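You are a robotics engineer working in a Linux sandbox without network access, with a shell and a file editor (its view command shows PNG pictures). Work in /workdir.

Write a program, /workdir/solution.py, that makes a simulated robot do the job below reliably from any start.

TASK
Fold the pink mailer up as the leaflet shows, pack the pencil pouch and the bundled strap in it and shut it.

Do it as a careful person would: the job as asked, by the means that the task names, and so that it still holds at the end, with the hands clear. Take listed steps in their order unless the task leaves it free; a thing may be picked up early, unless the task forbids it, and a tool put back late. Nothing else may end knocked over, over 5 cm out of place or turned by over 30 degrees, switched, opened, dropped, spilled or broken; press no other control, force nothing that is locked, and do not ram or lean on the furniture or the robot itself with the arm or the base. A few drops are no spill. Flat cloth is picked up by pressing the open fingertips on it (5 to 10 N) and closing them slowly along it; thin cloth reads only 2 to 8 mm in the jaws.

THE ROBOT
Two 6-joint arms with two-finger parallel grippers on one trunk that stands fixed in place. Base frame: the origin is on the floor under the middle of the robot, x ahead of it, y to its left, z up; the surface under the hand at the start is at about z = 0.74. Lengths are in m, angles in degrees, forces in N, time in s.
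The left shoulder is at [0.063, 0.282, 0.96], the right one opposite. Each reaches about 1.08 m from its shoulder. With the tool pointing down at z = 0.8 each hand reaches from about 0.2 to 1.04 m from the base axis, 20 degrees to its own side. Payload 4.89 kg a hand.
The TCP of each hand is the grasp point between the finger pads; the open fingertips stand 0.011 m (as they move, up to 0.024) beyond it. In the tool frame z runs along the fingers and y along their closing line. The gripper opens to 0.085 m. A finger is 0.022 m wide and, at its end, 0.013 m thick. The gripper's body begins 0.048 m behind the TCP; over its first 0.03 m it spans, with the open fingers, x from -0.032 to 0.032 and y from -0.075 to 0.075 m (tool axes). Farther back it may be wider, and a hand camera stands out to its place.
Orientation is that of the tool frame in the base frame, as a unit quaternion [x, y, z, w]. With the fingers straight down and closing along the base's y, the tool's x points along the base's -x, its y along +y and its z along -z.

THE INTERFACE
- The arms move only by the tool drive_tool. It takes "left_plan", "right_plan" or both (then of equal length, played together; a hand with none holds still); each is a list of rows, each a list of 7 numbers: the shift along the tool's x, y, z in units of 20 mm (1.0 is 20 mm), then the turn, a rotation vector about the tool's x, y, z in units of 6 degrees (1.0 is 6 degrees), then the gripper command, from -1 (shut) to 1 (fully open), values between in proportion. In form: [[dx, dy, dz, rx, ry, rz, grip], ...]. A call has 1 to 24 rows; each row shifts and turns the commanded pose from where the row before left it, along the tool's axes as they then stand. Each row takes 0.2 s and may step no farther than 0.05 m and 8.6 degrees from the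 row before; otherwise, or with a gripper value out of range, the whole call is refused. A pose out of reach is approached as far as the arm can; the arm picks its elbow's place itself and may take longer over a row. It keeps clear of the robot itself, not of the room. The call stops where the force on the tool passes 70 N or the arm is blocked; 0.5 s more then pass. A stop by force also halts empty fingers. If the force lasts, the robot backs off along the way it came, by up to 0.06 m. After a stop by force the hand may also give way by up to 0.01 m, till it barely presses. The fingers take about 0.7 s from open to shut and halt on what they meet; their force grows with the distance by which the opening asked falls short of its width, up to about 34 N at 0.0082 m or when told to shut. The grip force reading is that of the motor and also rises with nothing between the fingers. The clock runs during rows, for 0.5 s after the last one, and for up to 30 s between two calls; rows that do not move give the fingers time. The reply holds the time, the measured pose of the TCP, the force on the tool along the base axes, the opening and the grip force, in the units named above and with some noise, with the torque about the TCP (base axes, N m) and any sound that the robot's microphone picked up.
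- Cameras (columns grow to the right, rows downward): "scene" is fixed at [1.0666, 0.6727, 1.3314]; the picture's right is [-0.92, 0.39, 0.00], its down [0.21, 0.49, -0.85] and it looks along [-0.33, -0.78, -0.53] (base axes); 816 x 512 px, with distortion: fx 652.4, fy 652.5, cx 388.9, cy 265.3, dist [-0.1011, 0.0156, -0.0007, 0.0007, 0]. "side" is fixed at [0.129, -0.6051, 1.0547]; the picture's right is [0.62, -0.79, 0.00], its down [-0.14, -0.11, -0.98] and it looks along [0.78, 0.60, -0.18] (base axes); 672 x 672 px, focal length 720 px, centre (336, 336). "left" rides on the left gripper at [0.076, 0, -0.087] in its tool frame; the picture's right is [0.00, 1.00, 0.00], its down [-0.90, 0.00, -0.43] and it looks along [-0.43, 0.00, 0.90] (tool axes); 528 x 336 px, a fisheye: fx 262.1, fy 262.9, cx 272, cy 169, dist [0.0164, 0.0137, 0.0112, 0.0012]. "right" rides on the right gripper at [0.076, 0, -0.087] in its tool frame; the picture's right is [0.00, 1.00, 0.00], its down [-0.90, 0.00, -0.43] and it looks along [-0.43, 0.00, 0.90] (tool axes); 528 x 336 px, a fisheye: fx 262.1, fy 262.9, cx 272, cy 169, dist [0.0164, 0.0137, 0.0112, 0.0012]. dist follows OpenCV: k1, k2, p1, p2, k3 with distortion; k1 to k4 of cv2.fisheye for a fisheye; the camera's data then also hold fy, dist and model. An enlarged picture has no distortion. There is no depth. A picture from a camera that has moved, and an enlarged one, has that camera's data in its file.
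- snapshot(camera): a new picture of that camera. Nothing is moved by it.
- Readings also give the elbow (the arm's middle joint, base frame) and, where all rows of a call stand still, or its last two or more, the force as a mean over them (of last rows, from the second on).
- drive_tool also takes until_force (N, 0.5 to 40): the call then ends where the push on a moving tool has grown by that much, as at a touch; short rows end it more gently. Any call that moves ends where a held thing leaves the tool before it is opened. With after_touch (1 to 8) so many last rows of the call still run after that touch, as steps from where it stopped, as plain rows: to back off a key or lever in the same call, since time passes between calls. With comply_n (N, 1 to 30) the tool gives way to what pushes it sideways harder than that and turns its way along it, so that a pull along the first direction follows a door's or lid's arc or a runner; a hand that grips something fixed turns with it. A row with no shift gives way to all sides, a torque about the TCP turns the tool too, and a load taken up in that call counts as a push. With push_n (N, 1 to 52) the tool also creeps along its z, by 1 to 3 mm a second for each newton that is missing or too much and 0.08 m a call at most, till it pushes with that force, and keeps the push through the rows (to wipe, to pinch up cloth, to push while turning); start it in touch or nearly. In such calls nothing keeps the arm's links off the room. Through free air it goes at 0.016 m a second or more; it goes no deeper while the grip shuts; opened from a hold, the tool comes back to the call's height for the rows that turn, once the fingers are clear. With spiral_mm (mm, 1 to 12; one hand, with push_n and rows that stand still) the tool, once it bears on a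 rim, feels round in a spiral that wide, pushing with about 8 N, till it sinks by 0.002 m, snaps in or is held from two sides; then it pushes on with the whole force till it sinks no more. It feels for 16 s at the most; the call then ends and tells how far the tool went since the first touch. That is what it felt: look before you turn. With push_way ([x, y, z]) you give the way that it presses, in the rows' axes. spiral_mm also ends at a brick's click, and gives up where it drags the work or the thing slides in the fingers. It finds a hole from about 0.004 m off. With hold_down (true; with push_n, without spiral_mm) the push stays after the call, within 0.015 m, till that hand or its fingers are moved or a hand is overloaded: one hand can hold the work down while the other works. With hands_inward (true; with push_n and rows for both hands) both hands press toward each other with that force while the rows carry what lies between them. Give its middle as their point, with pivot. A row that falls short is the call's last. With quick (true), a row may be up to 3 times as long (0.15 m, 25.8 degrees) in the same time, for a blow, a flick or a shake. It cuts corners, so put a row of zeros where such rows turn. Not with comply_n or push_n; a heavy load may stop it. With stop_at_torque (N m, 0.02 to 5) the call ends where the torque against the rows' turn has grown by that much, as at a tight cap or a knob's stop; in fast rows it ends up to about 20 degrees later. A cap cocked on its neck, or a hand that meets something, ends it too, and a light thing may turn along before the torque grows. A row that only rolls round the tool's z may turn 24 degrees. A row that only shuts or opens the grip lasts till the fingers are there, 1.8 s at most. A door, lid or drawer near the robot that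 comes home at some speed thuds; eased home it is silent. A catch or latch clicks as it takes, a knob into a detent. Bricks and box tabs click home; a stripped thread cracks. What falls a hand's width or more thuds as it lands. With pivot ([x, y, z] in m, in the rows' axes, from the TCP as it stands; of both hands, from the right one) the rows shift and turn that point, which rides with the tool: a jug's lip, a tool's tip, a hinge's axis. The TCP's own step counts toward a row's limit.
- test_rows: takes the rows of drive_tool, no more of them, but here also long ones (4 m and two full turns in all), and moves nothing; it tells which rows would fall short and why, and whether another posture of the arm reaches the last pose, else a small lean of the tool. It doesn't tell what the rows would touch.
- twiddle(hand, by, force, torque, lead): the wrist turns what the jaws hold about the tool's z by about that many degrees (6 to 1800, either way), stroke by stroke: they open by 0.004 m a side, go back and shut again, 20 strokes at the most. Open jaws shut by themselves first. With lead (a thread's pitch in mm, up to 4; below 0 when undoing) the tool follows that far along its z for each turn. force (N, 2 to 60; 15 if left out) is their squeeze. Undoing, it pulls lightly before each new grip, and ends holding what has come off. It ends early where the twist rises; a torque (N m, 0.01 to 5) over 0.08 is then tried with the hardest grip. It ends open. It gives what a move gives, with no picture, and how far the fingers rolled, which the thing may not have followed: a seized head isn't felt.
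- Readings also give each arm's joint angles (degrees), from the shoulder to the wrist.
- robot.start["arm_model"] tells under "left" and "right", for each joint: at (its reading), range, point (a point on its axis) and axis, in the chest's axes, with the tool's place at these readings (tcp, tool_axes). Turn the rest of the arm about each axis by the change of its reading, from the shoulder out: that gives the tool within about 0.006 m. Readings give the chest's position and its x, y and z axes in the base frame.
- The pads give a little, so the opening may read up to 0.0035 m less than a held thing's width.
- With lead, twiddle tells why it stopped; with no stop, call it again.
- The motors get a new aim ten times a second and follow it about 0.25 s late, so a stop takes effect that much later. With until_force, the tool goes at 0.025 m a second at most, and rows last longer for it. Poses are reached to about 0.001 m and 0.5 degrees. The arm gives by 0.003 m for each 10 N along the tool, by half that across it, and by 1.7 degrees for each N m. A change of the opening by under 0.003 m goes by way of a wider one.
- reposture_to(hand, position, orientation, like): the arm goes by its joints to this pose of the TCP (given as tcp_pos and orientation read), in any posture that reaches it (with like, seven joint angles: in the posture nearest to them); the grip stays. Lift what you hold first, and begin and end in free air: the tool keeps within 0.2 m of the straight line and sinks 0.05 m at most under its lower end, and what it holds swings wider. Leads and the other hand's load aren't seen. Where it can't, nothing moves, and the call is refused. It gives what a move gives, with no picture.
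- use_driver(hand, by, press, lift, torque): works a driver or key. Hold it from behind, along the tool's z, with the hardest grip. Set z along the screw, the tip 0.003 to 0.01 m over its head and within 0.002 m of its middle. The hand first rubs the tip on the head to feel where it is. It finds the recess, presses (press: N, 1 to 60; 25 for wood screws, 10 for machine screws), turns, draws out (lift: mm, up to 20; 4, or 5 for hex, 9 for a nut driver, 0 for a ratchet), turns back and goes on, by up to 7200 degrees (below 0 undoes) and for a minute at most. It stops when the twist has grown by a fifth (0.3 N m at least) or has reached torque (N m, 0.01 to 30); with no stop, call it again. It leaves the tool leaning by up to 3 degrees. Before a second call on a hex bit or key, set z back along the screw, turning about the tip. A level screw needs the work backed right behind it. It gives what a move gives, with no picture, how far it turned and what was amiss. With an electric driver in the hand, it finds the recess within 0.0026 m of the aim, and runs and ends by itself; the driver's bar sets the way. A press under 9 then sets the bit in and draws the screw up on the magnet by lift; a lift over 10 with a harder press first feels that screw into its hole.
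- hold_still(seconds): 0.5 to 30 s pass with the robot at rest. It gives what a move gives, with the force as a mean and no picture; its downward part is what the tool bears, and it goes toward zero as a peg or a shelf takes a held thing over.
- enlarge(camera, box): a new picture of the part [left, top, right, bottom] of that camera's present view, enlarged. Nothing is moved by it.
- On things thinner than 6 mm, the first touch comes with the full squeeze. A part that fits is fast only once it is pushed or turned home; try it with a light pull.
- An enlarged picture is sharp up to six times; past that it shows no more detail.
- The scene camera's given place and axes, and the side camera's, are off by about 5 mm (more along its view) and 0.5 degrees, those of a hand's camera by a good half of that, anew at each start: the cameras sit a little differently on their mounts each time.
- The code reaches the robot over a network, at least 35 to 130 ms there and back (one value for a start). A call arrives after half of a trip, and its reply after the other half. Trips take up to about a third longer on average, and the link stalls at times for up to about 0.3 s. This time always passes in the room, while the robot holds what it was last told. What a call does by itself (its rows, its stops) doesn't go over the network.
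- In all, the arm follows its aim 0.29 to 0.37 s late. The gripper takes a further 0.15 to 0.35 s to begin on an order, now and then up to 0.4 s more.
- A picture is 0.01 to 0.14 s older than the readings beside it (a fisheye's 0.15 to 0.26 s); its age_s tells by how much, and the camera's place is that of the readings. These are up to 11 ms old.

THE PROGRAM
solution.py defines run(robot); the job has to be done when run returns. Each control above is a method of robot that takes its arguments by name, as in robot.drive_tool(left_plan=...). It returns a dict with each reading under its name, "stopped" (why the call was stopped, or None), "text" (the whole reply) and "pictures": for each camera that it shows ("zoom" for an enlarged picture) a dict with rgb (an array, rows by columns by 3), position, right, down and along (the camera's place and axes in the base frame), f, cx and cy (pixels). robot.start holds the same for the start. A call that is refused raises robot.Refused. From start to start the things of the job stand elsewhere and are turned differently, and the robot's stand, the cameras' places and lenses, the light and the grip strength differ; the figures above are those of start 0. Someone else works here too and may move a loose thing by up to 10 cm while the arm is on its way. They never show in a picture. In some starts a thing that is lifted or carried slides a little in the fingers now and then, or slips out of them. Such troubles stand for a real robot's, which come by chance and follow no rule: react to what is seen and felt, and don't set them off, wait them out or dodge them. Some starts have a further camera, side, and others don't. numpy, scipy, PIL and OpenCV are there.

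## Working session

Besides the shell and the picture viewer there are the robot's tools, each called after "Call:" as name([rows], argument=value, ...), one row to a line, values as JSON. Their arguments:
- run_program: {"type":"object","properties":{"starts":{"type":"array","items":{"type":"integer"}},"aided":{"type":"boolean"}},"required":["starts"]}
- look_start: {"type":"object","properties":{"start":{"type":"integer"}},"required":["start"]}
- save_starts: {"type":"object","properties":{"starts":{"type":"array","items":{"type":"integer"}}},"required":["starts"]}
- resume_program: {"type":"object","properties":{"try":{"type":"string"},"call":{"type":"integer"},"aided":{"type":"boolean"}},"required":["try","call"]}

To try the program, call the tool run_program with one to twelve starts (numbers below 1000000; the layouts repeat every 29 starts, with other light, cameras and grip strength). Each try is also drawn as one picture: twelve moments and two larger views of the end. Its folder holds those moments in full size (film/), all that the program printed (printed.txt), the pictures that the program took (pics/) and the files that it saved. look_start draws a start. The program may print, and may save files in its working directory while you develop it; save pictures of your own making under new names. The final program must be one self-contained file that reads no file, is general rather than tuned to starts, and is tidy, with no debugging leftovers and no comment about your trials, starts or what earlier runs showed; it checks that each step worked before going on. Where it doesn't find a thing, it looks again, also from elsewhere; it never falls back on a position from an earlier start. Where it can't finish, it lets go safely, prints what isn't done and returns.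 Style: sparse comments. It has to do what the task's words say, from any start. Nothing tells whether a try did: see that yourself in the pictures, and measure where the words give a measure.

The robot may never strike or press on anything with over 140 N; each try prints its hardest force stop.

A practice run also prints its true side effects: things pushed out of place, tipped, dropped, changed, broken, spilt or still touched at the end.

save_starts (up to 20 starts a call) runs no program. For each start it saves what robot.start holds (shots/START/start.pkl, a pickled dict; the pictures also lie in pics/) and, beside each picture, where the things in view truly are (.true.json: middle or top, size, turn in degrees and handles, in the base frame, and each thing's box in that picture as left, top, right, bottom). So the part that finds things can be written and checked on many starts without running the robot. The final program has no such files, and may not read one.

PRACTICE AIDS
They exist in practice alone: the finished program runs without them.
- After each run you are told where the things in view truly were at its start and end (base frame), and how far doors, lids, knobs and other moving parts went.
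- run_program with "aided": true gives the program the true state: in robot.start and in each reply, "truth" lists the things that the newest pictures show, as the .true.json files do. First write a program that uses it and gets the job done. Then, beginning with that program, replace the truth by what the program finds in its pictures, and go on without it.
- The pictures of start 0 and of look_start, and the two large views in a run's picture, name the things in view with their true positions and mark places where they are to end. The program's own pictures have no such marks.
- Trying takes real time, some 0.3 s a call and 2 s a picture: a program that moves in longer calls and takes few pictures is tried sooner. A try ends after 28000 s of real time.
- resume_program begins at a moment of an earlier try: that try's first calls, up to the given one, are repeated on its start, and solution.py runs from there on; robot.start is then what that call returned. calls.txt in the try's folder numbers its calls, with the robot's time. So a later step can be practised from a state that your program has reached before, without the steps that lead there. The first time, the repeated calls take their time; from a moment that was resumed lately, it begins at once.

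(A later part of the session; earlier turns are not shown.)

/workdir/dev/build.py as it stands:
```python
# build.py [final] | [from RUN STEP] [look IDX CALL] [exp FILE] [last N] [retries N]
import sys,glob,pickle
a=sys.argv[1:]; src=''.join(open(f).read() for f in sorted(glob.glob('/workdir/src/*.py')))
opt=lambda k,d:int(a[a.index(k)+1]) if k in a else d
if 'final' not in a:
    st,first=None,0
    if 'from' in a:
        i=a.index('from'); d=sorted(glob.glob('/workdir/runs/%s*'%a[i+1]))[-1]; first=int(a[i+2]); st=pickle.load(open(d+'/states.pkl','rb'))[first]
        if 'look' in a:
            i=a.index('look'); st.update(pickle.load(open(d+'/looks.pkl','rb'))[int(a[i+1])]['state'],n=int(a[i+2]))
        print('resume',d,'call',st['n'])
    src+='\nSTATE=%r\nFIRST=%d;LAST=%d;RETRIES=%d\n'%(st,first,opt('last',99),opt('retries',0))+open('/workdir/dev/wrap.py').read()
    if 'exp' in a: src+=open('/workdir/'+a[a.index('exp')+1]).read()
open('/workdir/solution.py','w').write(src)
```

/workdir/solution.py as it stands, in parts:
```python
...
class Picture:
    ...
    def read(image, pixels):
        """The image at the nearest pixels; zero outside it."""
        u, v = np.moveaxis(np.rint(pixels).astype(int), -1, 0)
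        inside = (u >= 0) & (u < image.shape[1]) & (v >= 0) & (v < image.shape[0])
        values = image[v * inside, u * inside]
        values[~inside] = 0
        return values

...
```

```bash
cd /workdir; python dev/build.py final; wc -l solution.py; diff tmp/final_v2.py solution.py | head -150
```

```text
1446 solution.py
510a511,523
> def lid_fold(mailer, pictures):
>     """The fold of the shut lid at which its print looks alike from both sides; failing that, the fold as known."""
>     def agreement(angle):
>         R, shift = mailer.folded({'lid': angle}).motion('lid')
>         points = mailer.frame.out(face @ R.T + shift)
>         return np.corrcoef([picture.read(ink, picture.project(points)) for picture, ink in zip(pictures, inks)])[0, 1]
> 
>     face = grid(np.arange(-66, 67, 1.5), np.arange(126, 206, 1.5), [0])
>     inks = [cv2.GaussianBlur(picture.reds[0], (0, 0), 3) - picture.reds[0] for picture in pictures]
>     best = max(range(70, 101), key=agreement)
>     return best if agreement(best) > .4 else mailer.angle['lid']
> 
> 
756,757c769,771
<             if self.recognise(self.look(*hands), unsure):
<                 return
---
>             pictures = self.look(*hands)
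>             if self.recognise(pictures, unsure):
>                 return pictures
874c888,889
<         self.go(hand, *map(sweep, (60, 70, 80, 90, 100, 110, 120, 130, 137, 143, 130, 115, 100, 90)), step=8)
---
>         self.go(hand, sweep(60), step=2)
>         self.go(hand, *map(sweep, (70, 80, 90, 100, 110, 120, 130, 137, 143, 130, 115, 100, 90)), step=8)
1390,1391c1405,1407
<         self.inspect(SIDE, 'lid')
<         self.require('lid', 176 - self.mailer.angle['back'])
---
>         pictures = self.inspect(SIDE, 'lid')
>         self.expect({'lid': lid_fold(self.mailer, pictures)})
>         self.require('lid', 178 - self.mailer.angle['back'])
```

```bash
cd /workdir; grep -B7 -A30 TROUBLE runs/077_start94/log.txt | cut -c1-140 | head -80; ls runs | tail -20
```

```text
SEE #208 L21 second_side:1157/check_side:1134 True [0.88, 0.88] box 0.1 0.2 y-0.1 t0 | lfe=89 lbe=89 lw=-4(0) lo=90 lt=93(91) li=86(90) rfe=
STEP 8 packing the pouch #208 t416
  #210 pack:1268/pick:1233/fetch:1212 l [-237.  150.  131.] w0.0 F [-0.  0. -1.] box 0.1 0.2 y-0.1 t0 | lbe=89 lw=-4 lo=90 lt=93 li=86 rfe=8
  #211 pack:1268/pick:1233/fetch:1213 l [-120.  287.  100.] w85.0 F [-0. -0. -0.] box 0.1 0.2 y-0.1 t0 | b=86 l=1 lbe=89 lw=-4 rfe=89 rbe=89
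ITEM L22 pencil pouch err [-2.9  0. ] -1 at [-139.2  317.9    9. ]
  #214 pack:1268/pick:1241 l [-134.  310.   38.] w74.4 F [1. 1. 0.] box 0.1 0.2 y-0.1 t0 | l=1 lw=-4 rfe=89 rbe=89 ro=90 rt=92 ri=87  
  #215 pack:1268/pick:1242 l [-138.  316.   22.] w74.4 F [-1. -0.  1.] box 0.1 0.2 y-0.1 t0 | l=1 lw=-4 rfe=89 rbe=89 ro=90 rt=92 ri=87  sto
TROUBLE #215 a finger has met the pencil pouch ['<lambda>:801', 'pack:1268', 'pick:1243'] box 0.1 0.2 y-0.1 t0 | l=1 lw=-4 rfe=89 rbe=89 ro=
TEXT time: 434.6 left_tcp_pos: [0.9632, 0.1503, 0.7757] left_orientation: [-0.347, 0.918, 0.069, 0.177] left_wrist_force: [-0.4, 0.5, 1.4] l
  #220  r [220. -35. 170.] w25.8 F [0. 0. 0.] box 0.1 0.2 y-0.1 t0 | l=1 lw=-4 rfe=89 rbe=89 ro=90 rt=92 ri=87  
  #221  r [267. -37. 208.] w25.8 F [ 1. -1. -1.] box 0.1 0.2 y-0.1 t0 | b=86 lbe=89 lw=-4 rfe=89 rbe=89 ro=90 rt=92 ri=87  
  #222  r [264. -35. 250.] w25.8 F [ 1. -0.  0.] box 0.1 0.2 y-0.1 t0 | b=86 l=1 lbe=89 lw=-4 rfe=89 ro=90 rt=92  
  #223  l [-137.  315.   24.] w85.0 F [0. 0. 1.] box 0.1 0.2 y-0.1 t0 | b=86 l=1 lbe=89 lw=-4 rfe=89 ro=90 rt=92  
  #224  l [-123.  297.   82.] w85.0 F [-0.  0.  0.] box 0.1 0.2 y-0.1 t0 | b=86 l=1 lbe=89 lw=-4 lo=90 lt=93 li=86 rt=92  
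  #225  l [-125.  279.  250.] w85.0 F [-0.  0. -0.] box 0.1 0.2 y-0.1 t0 | l=1 lw=-4 rfe=89 rbe=89 ro=90 rt=92 ri=87  
  #226 recover:1411 l [-220.  -31.  249.] w0.0 F [-0. -0. -0.] box 0.1 0.2 y-0.1 t0 | lfe=89 lw=-4 lo=90 lt=93 li=86 rfe=89 rbe=89 ro=90 rt=
  #227 recover:1413 l [-220.  -30.  171.] w0.0 F [ 0. -1. -0.] box 0.1 0.2 y-0.1 t0 | lfe=89 lbe=89 lw=-4 lo=90 lt=93 li=86 rfe=89 rbe=89 ro
SEE #230 L23 recover:1413 True [0.88, 0.88] box -0.2 0.2 y-0.1 t0 | lfe=89 lbe=89 lw=-4(0) lo=90 lt=93(90) li=86(90) rfe=89 rbe=89 ro=90 rt=
  #232 pack:1263 l [-199.  -30.  115.] w84.7 F [0. 1. 0.] box -0.2 0.2 y-0.1 t0 | l=1 lfe=89 lbe=89 lw=-4 lo=90 lt=93 li=86 rfe=89 ro=90 rt=
  #233 pack:1264/packed:1254 l [  1. -30. 117.] w84.7 F [ 0. -0. -0.] box -0.2 0.2 y-0.1 t0 | f=87 b=86 l=1 lfe=89 lt=93 li=86 rfe=89 ro=90 
  #236 pack:1264/packed:1256 l [-199.  -31.  112.] w84.7 F [1. 1. 0.] box -0.2 0.2 y-0.1 t0 | f=87 lfe=89 lbe=89 lw=-4 lo=90 lt=93 li=86 rfe
  #238 pack:1264/packed:1257 l [-222.  -30.  169.] w0.0 F [ 1. -0.  1.] box -0.2 0.2 y-0.1 t0 | lfe=89 lbe=89 lw=-4 lo=90 lt=93 li=86 rfe=89
SEE #241 L25 pack:1264/packed:1257 True [0.9] box 0.7 0.3 y0.0 t0 | lfe=89 lbe=89 lw=-4(0) lo=90 lt=93(90) li=86(90) rfe=89 rbe=89 ro=90 rt=
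  #243 pack:1266/sight:1162/overview:808 l [-234.   76.  361.] w0.0 F [-0. -1. -0.] box 0.7 0.3 y0.0 t0 | l=1 lbe=89 lw=-4 lo=90 lt=93 rfe=8
  #248 pack:1266/sight:1164 l [-220.  -30.  170.] w0.0 F [-0. -1. -0.] box 0.7 0.3 y0.0 t0 | lfe=89 lbe=89 lw=-4 lo=90 lt=93 li=86 rfe=89 rb
  #250 pack:1268/pick:1233/fetch:1212 l [-238.  150.  131.] w0.0 F [-1. -0.  0.] box 0.7 0.3 y0.0 t0 | lbe=89 lw=-4 lo=90 lt=93 li=86 rfe=89
  #251 pack:1268/pick:1233/fetch:1213 l [-140.  247.  103.] w85.0 F [-1. -1.  0.] box 0.7 0.3 y-0.0 t0 | b=86 l=1 lbe=89 lw=-4 rfe=89 rbe=89
ITEM L27 pencil pouch err [-0.8  0.1] 0 at [-139.2  247.5    9. ]
  #254 pack:1268/pick:1241 l [-142.  249.   35.] w74.0 F [ 0. -1.  0.] box 0.7 0.3 y-0.0 t0 | b=86 l=1 lbe=89 lw=-4 rfe=89 rbe=89 ro=90 rt=9
  #255 pack:1268/pick:1242 l [-137.  247.   12.] w74.0 F [-1. -0.  0.] box 0.7 0.3 y0.0 t0 | b=86 l=1 lbe=89 lw=-4 lo=90 rfe=89 rbe=89 ro=90
  #256 pack:1268/pick:1244 l [-138.  247.    6.] w50.0 F [-0.  0. -0.] box 0.7 0.3 y0.0 t0 | b=86 l=1 lbe=89 lw=-4 lo=90 rfe=89 rbe=89 ro=90
  #257 pack:1268/pick:1244 l [-138.  248.    6.] w50.0 F [3. 0. 4.] box 0.7 0.3 y0.0 t0 | b=86 l=1 lbe=89 lw=-4 lo=90 rfe=89 rbe=89 ro=90 rt
  #259 pack:1268/pick:1245 l [-201.  -25.   94.] w50.0 F [-1.  1.  1.] box 0.7 0.3 y0.0 t0 | l=1 lfe=89 lbe=89 lw=-4 lo=90 lt=93 li=86 rfe=8
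  #262 pack:1277 l [ -4. -15.  98.] w50.0 F [-0.  0.  0.] box 0.7 0.3 y-0.0 t0 | f=87 b=86 l=1 lfe=89 lw=-4 lo=90 lt=93 li=86 rfe=89 rt=92 r
  #263 pack:1279 l [-4. -7. 38.] w50.0 F [-0.  1. -0.] box 0.7 0.3 y0.0 t0 | f=87 b=86 l=1 lfe=89 lbe=89 lo=90 lt=93 li=86 rfe=89 ro=90 rt=9
  #264 pack:1280 l [-5. -6. 26.] w50.0 F [-1.  1.  0.] box 0.7 0.3 y0.0 t0 | f=87 b=86 l=1 lfe=89 lbe=89 lo=90 lt=93 li=86 rfe=89 ro=90 rt=9
  #265 pack:1281 l [-5. -6. 27.] w56.6 F [ 0.  0. -0.] box 0.7 0.3 y-0.3 t0 | f=87 b=86 l=1 lfe=89 lbe=89 lo=90 lt=93 li=86 rfe=89 ro=90 rt=
  #266 pack:1282 l [ -5. -16.  97.] w57.2 F [-0.  0. -0.] box 0.7 0.3 y-0.0 t0 | f=87 b=86 l=1 lfe=89 lw=-4 lo=90 lt=93 li=86 rfe=89 rt=92 r
072_start72
073_start20
073_start21
073_start22
073_start23
075_start22
075_start23
075_start42
075_start51
076_start24
076_start25
076_start26
076_start27
076_start28
077_start107
077_start112
077_start53
077_start71
077_start87
077_start94
```

```bash
cd /workdir; grep -n "open(\|truth\|pickle\|import \|print(" solution.py | cut -c1-170; python -c "import ast;ast.parse(open('solution.py').read());print('ok')"; cp solution.py tmp/final_v3.py
python -c "
for n in (109,117,126,130,132,137,147,150,153,164,170,177): print(n,n%29)"
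```

```text
6:import cv2
7:import numpy as np
8:from scipy import ndimage, spatial
9:from scipy.spatial.transform import Rotation
570:    def footprint(self):
903:        spots = np.vstack([item.footprint() for item in self.items])
1349:    def reopen(self, hand, to):
1382:                self.reopen(hand, to)
1432:                print('Trying again, as %s.' % trouble)
1444:            print('Stopped, as %s. Not done: %s.' % (trouble, ', '.join(name for name, *_ in steps[done:])))
1446:    print('The mailer is folded, packed and shut.')
ok
109 22
117 1
126 10
130 14
132 16
137 21
147 2
150 5
153 8
164 19
170 25
177 3
```

Call:
run_program(starts=[109,117,126,147])

```text
start 109: the program ran to its end; ended at 661 s after 333 calls; force stops 0; side effects: none; picture: runs/078_start109/film.png
truly, at the start (base frame, m): pink mailer middle [0.719, -0.144, 0.741], turned -76.0 degrees; pencil pouch middle [0.722, 0.123, 0.749], turned -10.0 degrees; pink mailer inside top [0.723, -0.143, 0.743], turned -76.0 degrees; bundled strap middle [0.91, -0.325, 0.748], turned -155.0 degrees; pink mailer left inner wall middle [0.673, 0.036, 0.741], turned to 0.0 degrees (shut 90.0, open 0.0); pink mailer left wall top middle [0.681, 0.004, 0.741], turned to 0.0 degrees (shut 90.0, open 0.0); pink mailer left outer wall middle [0.689, -0.028, 0.741], turned to -0.0 degrees (shut 90.0, open 0.0); pink mailer left front ear middle [0.612, -0.057, 0.741], turned to -0.0 degrees (shut 90.0, open 0.0); pink mailer right front ear middle [0.667, -0.272, 0.741], turned to -0.0 degrees (shut 90.0, open 0.0); pink mailer left back ear middle [0.771, -0.016, 0.741], turned to 0.0 degrees (shut 90.0, open 0.0); pivot pin middle [0.665, -0.47, 0.763], turned -90.0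 degrees; pink mailer front wall middle [0.639, -0.165, 0.741], turned to 0.0 degrees (shut 90.0, open 0.0); pink mailer right outer wall middle [0.749, -0.261, 0.741], turned to -0.0 degrees (shut 90.0, open 0.0); pink mailer right wall top middle [0.757, -0.293, 0.741], turned to 0.0 degrees (shut 90.0, open 0.0); pink mailer right inner wall middle [0.765, -0.324, 0.741], turned to 0.0 degrees (shut 90.0, open 0.0); return spring middle [0.735, -0.47, 0.755], turned -90.0 degrees
truly, at the end (base frame, m): pink mailer middle [0.613, -0.15, 0.741], turned -86.0 degrees; pencil pouch middle [0.603, -0.149, 0.752], turned -85.0 degrees; pink mailer inside top [0.617, -0.149, 0.743], turned -86.0 degrees; bundled strap middle [0.603, -0.152, 0.769], turned -84.0 degrees; pink mailer right wall top middle [0.62, -0.237, 0.8], turned to 91.7 degrees (shut 90.0, open 0.0); pink mailer left wall top middle [0.606, -0.062, 0.8], turned to 91.1 degrees (shut 90.0, open 0.0); pivot pin middle [0.665, -0.47, 0.763], turned -90.0 degrees; pink mailer right outer wall middle [0.62, -0.24, 0.771], turned to 89.5 degrees (shut 90.0, open 0.0); pink mailer right front ear middle [0.588, -0.239, 0.771], turned to 89.4 degrees (shut 90.0, open 0.0); pink mailer left outer wall middle [0.606, -0.059, 0.771], turned to 89.5 degrees (shut 90.0, open 0.0); pink mailer left front ear middle [0.575, -0.065, 0.771], turned to 89.4 degrees (shut 90.0, open 0.0); pink mailer right lid wing middle [0.62, -0.229, 0.777], turned to 89.0 degrees (shut 90.0, open 0.0); pink mailer left lid wing middle [0.608, -0.07, 0.777], turned to 89.0 degrees (shut 90.0, open 0.0); pink mailer right inner wall middle [0.619, -0.233, 0.771], turned to 87.7 degrees (shut 90.0, open 0.0); pink mailer left inner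 wall middle [0.607, -0.066, 0.771], turned to 88.2 degrees (shut 90.0, open 0.0); pink mailer right back ear middle [0.649, -0.235, 0.769], turned to 89.5 degrees (shut 90.0, open 0.0)
truly, parts that move: pink mailer left inner wall turns from 90 (shut) to 0 (open) degrees: 0 at the start, 0 to 102.3 on the way, 88.2 at the end; pink mailer left wall top turns from 90 (shut) to 0 (open) degrees: 0 at the start, 0 to 93.8 on the way, 91.1 at the end; pink mailer left outer wall turns from 90 (shut) to 0 (open) degrees: -0 at the start, -0 to 90.4 on the way, 89.5 at the end; pink mailer left front ear turns from 90 (shut) to 0 (open) degrees: -0 at the start, -1.4 to 159.6 on the way, 89.4 at the end; pink mailer right front ear turns from 90 (shut) to 0 (open) degrees: -0 at the start, -1.4 to 150.9 on the way, 89.4 at the end; pink mailer left back ear turns from 90 (shut) to 0 (open) degrees: 0 at the start, -28.5 to 152.6 on the way, 89.5 at the end; pink mailer front wall turns from 90 (shut) to 0 (open) degrees: 0 at the start, 0 to 97.3 on the way, 86.8 at the end; pink mailer right outer wall turns from 90 (shut) to 0 (open) degrees: -0 at the start, -0.1 to 90.4 on the way, 89.5 at the end
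The mailer is folded, packed and shut.

start 117: the program ran to its end; ended at 687 s after 327 calls; force stops 0; side effects: none; picture: runs/078_start117/film.png
truly, at the start (base frame, m): pink mailer middle [0.562, -0.038, 0.741], turned -44.0 degrees; pencil pouch middle [0.57, 0.246, 0.749], turned 22.0 degrees; pink mailer inside top [0.565, -0.035, 0.743], turned -44.0 degrees; bundled strap middle [0.868, -0.076, 0.748], turned -49.0 degrees; pink mailer left lid wing middle [0.604, 0.152, 0.741], turned to 0.0 degrees (shut 90.0, open 0.0); pink mailer left back ear middle [0.539, 0.098, 0.741], turned to 0.0 degrees (shut 90.0, open 0.0); pivot pin middle [0.838, -0.322, 0.763], turned -45.0 degrees; pink mailer right inner wall middle [0.696, -0.166, 0.741], turned to 0.0 degrees (shut 90.0, open 0.0); pink mailer tuck flap middle [0.731, 0.138, 0.741], turned to -0.0 degrees (shut 90.0, open 0.0); pink mailer right front ear middle [0.586, -0.174, 0.741], turned to -0.0 degrees (shut 90.0, open 0.0); pink mailer right wall top middle [0.673, -0.144, 0.741], turned to 0.0 degrees (shut 90.0, open 0.0); pink mailer lid middle [0.677, 0.081, 0.741], turned to -0.0 degrees (shut 90.0, open 0.0); leaflet middle [0.892, 0.229, 0.873], turned -44.0 degrees; pink mailer right outer wall middle [0.649, -0.121, 0.741], turned to -0.0 degrees (shut 90.0, open 0.0); return spring middle [0.887, -0.272, 0.755], turned -45.0 degrees; pink mailer left inner wall middle [0.429, 0.091, 0.741], turned to 0.0 degrees (shut 90.0, open 0.0)
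truly, at the end (base frame, m): pink mailer middle [0.515, -0.021, 0.741], turned -76.0 degrees; pencil pouch middle [0.506, -0.02, 0.752], turned -76.0 degrees; pink mailer inside top [0.519, -0.02, 0.743], turned -76.0 degrees; bundled strap middle [0.508, -0.023, 0.769], turned -76.0 degrees; pink mailer left wall top middle [0.494, 0.064, 0.8], turned to 92.7 degrees (shut 90.0, open 0.0); pink mailer right wall top middle [0.537, -0.106, 0.8], turned to 90.8 degrees (shut 90.0, open 0.0); pink mailer left outer wall middle [0.493, 0.067, 0.771], turned to 89.5 degrees (shut 90.0, open 0.0); pink mailer right outer wall middle [0.538, -0.109, 0.771], turned to 89.5 degrees (shut 90.0, open 0.0); pink mailer left front ear middle [0.463, 0.056, 0.771], turned to 89.4 degrees (shut 90.0, open 0.0); pink mailer right front ear middle [0.506, -0.114, 0.771], turned to 89.4 degrees (shut 90.0, open 0.0); pink mailer left lid wing middle [0.497, 0.057, 0.777], turned to 89.0 degrees (shut 90.0, open 0.0); pink mailer left inner wall middle [0.495, 0.06, 0.771], turned to 86.6 degrees (shut 90.0, open 0.0); pink mailer right lid wing middle [0.536, -0.098, 0.777], turned to 90.1 degrees (shut 90.0, open 0.0); pink mailer right inner wall middle [0.536, -0.102, 0.771], turned to 88.6 degrees (shut 90.0, open 0.0); pink mailer left back ear middle [0.523, 0.071, 0.769], turned to 89.5 degrees (shut 90.0, open 0.0); pink mailer right back ear middle [0.566, -0.099, 0.769], turned to 89.5 degrees (shut 90.0, open 0.0)
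truly, parts that move: pink mailer left lid wing turns from 90 (shut) to 0 (open) degrees: 0 at the start, -1 to 166.3 on the way, 89 at the end; pink mailer left back ear turns from 90 (shut) to 0 (open) degrees: 0 at the start, -34.7 to 155.6 on the way, 89.5 at the end; pink mailer right inner wall turns from 90 (shut) to 0 (open) degrees: 0 at the start, 0 to 109.4 on the way, 88.6 at the end; pink mailer tuck flap turns from 90 (shut) to 0 (open) degrees: -0 at the start, -0 to 113.1 on the way, 88.3 at the end; pink mailer right front ear turns from 90 (shut) to 0 (open) degrees: -0 at the start, -1.1 to 157.1 on the way, 89.4 at the end; pink mailer right wall top turns from 90 (shut) to 0 (open) degrees: 0 at the start, 0 to 93.8 on the way, 90.8 at the end; pink mailer lid turns from 90 (shut) to 0 (open) degrees: -0 at the start, -5.5 to 94.6 on the way, 91.2 at the end; pink mailer right outer wall turns from 90 (shut) to 0 (open) degrees: -0 at the start, -0.1 to 90.4 on the way, 89.5 at the end
The mailer is folded, packed and shut.

start 126: the program ran to its end; ended at 657 s after 324 calls; force stops 0; side effects: none; picture: runs/078_start126/film.png
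truly, at the start (base frame, m): pink mailer middle [0.638, -0.105, 0.741], turned -21.0 degrees; pencil pouch middle [0.589, 0.25, 0.749], turned 11.0 degrees; pink mailer inside top [0.639, -0.101, 0.743], turned -21.0 degrees; bundled strap middle [0.905, -0.102, 0.748], turned 78.0 degrees; leaflet middle [0.837, 0.279, 0.873], turned -42.0 degrees; pink mailer tuck flap middle [0.726, 0.122, 0.741], turned to -0.0 degrees (shut 90.0, open 0.0); pink mailer left lid wing middle [0.603, 0.086, 0.741], turned to 0.0 degrees (shut 90.0, open 0.0); pink mailer lid middle [0.697, 0.049, 0.741], turned to -0.0 degrees (shut 90.0, open 0.0); pink mailer left front ear middle [0.505, -0.142, 0.741], turned to -0.0 degrees (shut 90.0, open 0.0); pink mailer front wall middle [0.608, -0.183, 0.741], turned to 0.0 degrees (shut 90.0, open 0.0); pink mailer left outer wall middle [0.525, -0.062, 0.741], turned to -0.0 degrees (shut 90.0, open 0.0); pink mailer left wall top middle [0.495, -0.05, 0.741], turned to 0.0 degrees (shut 90.0, open 0.0); pink mailer right lid wing middle [0.792, 0.013, 0.741], turned to 0.0 degrees (shut 90.0, open 0.0); pink mailer left inner wall middle [0.465, -0.038, 0.741], turned to 0.0 degrees (shut 90.0, open 0.0); pink mailer left back ear middle [0.564, 0.012, 0.741], turned to 0.0 degrees (shut 90.0, open 0.0); pink mailer right front ear middle [0.712, -0.222, 0.741], turned to -0.0 degrees (shut 90.0, open 0.0)
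truly, at the end (base frame, m): pink mailer middle [0.554, -0.064, 0.741], turned -76.0 degrees; pencil pouch middle [0.547, -0.061, 0.752], turned -76.0 degrees; pink mailer inside top [0.558, -0.063, 0.743], turned -76.0 degrees; bundled strap middle [0.548, -0.066, 0.769], turned 104.0 degrees; pink mailer left wall top middle [0.533, 0.022, 0.801], turned to 90.3 degrees (shut 90.0, open 0.0); pink mailer right wall top middle [0.575, -0.149, 0.8], turned to 91.9 degrees (shut 90.0, open 0.0); pink mailer left outer wall middle [0.532, 0.025, 0.771], turned to 89.5 degrees (shut 90.0, open 0.0); pink mailer left front ear middle [0.502, 0.014, 0.771], turned to 89.4 degrees (shut 90.0, open 0.0); pink mailer right outer wall middle [0.576, -0.152, 0.771], turned to 89.5 degrees (shut 90.0, open 0.0); pink mailer right front ear middle [0.543, -0.156, 0.771], turned to 89.4 degrees (shut 90.0, open 0.0); pink mailer left lid wing middle [0.535, 0.014, 0.777], turned to 89.4 degrees (shut 90.0, open 0.0); pink mailer left inner wall middle [0.534, 0.018, 0.771], turned to 89.0 degrees (shut 90.0, open 0.0); pink mailer right lid wing middle [0.574, -0.141, 0.777], turned to 89.0 degrees (shut 90.0, open 0.0); pink mailer right inner wall middle [0.574, -0.145, 0.771], turned to 87.4 degrees (shut 90.0, open 0.0); pink mailer left back ear middle [0.562, 0.029, 0.769], turned to 89.5 degrees (shut 90.0, open 0.0); pink mailer right back ear middle [0.603, -0.141, 0.769], turned to 89.5 degrees (shut 90.0, open 0.0)
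truly, parts that move: pink mailer tuck flap turns from 90 (shut) to 0 (open) degrees: -0 at the start, -0 to 120 on the way, 88.3 at the end; pink mailer left lid wing turns from 90 (shut) to 0 (open) degrees: 0 at the start, 0 to 172 on the way, 89.4 at the end; pink mailer lid turns from 90 (shut) to 0 (open) degrees: -0 at the start, -5.4 to 95.4 on the way, 91.2 at the end; pink mailer left front ear turns from 90 (shut) to 0 (open) degrees: -0 at the start, -1.1 to 149.5 on the way, 89.4 at the end; pink mailer front wall turns from 90 (shut) to 0 (open) degrees: 0 at the start, 0 to 96.3 on the way, 86.3 at the end; pink mailer left outer wall turns from 90 (shut) to 0 (open) degrees: -0 at the start, -0 to 90.4 on the way, 89.5 at the end; pink mailer left wall top turns from 90 (shut) to 0 (open) degrees: 0 at the start, 0 to 93.5 on the way, 90.3 at the end; pink mailer right lid wing turns from 90 (shut) to 0 (open) degrees: 0 at the start, -0.5 to 163.3 on the way, 89 at the end
The mailer is folded, packed and shut.

start 147: the program ran to its end; ended at 712 s after 365 calls; force stops 0; side effects: none; picture: runs/078_start147/film.png
truly, at the start (base frame, m): pink mailer middle [0.642, -0.134, 0.741], turned -98.0 degrees; pencil pouch middle [0.853, 0.101, 0.749], turned 6.0 degrees; pink mailer inside top [0.646, -0.135, 0.743], turned -98.0 degrees; bundled strap middle [0.89, -0.322, 0.748], turned 102.0 degrees; pink mailer left front ear middle [0.577, -0.012, 0.741], turned to -0.0 degrees (shut 90.0, open 0.0); pivot pin middle [0.665, -0.47, 0.763], turned -90.0 degrees; pink mailer right inner wall middle [0.614, -0.318, 0.741], turned to 0.0 degrees (shut 90.0, open 0.0); pink mailer left inner wall middle [0.669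, 0.049, 0.741], turned to 0.0 degrees (shut 90.0, open 0.0); pink mailer left wall top middle [0.664, 0.017, 0.741], turned to 0.0 degrees (shut 90.0, open 0.0); pink mailer right wall top middle [0.619, -0.286, 0.741], turned to 0.0 degrees (shut 90.0, open 0.0); pink mailer left outer wall middle [0.659, -0.015, 0.741], turned to -0.0 degrees (shut 90.0, open 0.0); pink mailer right front ear middle [0.544, -0.232, 0.741], turned to -0.0 degrees (shut 90.0, open 0.0); ball grip middle [0.665, -0.555, 0.758], turned -90.0 degrees; pink mailer right outer wall middle [0.624, -0.253, 0.741], turned to -0.0 degrees (shut 90.0, open 0.0); return spring middle [0.735, -0.47, 0.755], turned -90.0 degrees; pink mailer front wall middle [0.559, -0.122, 0.741], turned to 0.0 degrees (shut 90.0, open 0.0)
truly, at the end (base frame, m): pink mailer middle [0.613, -0.081, 0.741], turned -89.0 degrees; pencil pouch middle [0.607, -0.077, 0.752], turned -89.0 degrees; pink mailer inside top [0.617, -0.081, 0.743], turned -89.0 degrees; bundled strap middle [0.606, -0.081, 0.769], turned -89.0 degrees; pink mailer left wall top middle [0.611, 0.007, 0.8], turned to 91.4 degrees (shut 90.0, open 0.0); pink mailer right wall top middle [0.616, -0.169, 0.8], turned to 92.0 degrees (shut 90.0, open 0.0); pink mailer left outer wall middle [0.611, 0.01, 0.771], turned to 89.5 degrees (shut 90.0, open 0.0); pink mailer right outer wall middle [0.616, -0.172, 0.771], turned to 89.5 degrees (shut 90.0, open 0.0); pink mailer right front ear middle [0.583, -0.169, 0.771], turned to 89.4 degrees (shut 90.0, open 0.0); pink mailer left front ear middle [0.579, 0.006, 0.771], turned to 89.4 degrees (shut 90.0, open 0.0); pink mailer right lid wing middle [0.616, -0.161, 0.777], turned to 89.1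 degrees (shut 90.0, open 0.0); pink mailer left lid wing middle [0.612, -0.001, 0.777], turned to 89.8 degrees (shut 90.0, open 0.0); pink mailer left inner wall middle [0.611, 0.003, 0.771], turned to 88.0 degrees (shut 90.0, open 0.0); pink mailer right inner wall middle [0.616, -0.165, 0.771], turned to 87.3 degrees (shut 90.0, open 0.0); pink mailer left back ear middle [0.641, 0.007, 0.769], turned to 89.5 degrees (shut 90.0, open 0.0); pink mailer right back ear middle [0.645, -0.168, 0.769], turned to 89.5 degrees (shut 90.0, open 0.0)
truly, parts that move: pink mailer left front ear turns from 90 (shut) to 0 (open) degrees: -0 at the start, -1.1 to 150.3 on the way, 89.4 at the end; pink mailer right inner wall turns from 90 (shut) to 0 (open) degrees: 0 at the start, 0 to 109.1 on the way, 87.3 at the end; pink mailer left inner wall turns from 90 (shut) to 0 (open) degrees: 0 at the start, 0 to 104.6 on the way, 88 at the end; pink mailer left wall top turns from 90 (shut) to 0 (open) degrees: 0 at the start, 0 to 94.5 on the way, 91.4 at the end; pink mailer right wall top turns from 90 (shut) to 0 (open) degrees: 0 at the start, 0 to 94.2 on the way, 92 at the end; pink mailer left outer wall turns from 90 (shut) to 0 (open) degrees: -0 at the start, -0.1 to 90.4 on the way, 89.5 at the end; pink mailer right front ear turns from 90 (shut) to 0 (open) degrees: -0 at the start, -1.3 to 151.1 on the way, 89.4 at the end; pink mailer right outer wall turns from 90 (shut) to 0 (open) degrees: -0 at the start, -0 to 90.4 on the way, 89.5 at the end
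The mailer is folded, packed and shut.
```

```bash
cd /workdir; cat dev/ends.py; python dev/ends.py 078_start109 078_start117 078_start126 078_start147; cat runs/078_*/printed.txt
```

```text
import sys,glob
from PIL import Image,ImageDraw
fs=[]
for a in sys.argv[1:]:
    for d in sorted(glob.glob('/workdir/runs/'+a+'*')):
        fs+=[f for f in sorted(glob.glob(d+'/pics/*_[lr]*.png'))][-2:]
W,H=300,220; M=Image.new('RGB',(6*W,H*((len(fs)+5)//6))); D=ImageDraw.Draw(M)
for i,f in enumerate(fs):
    M.paste(Image.open(f).crop((140,0,390,183)).resize((W,H)),(i%6*W,i//6*H)); D.text((i%6*W+3,i//6*H+3),f.split('/')[3]+' '+f.split('/')[-1],fill=(255,255,0))
M.save('/workdir/tmp/m1.png')
The mailer is folded, packed and shut.
The mailer is folded, packed and shut.
The mailer is folded, packed and shut.
The mailer is folded, packed and shut.
```

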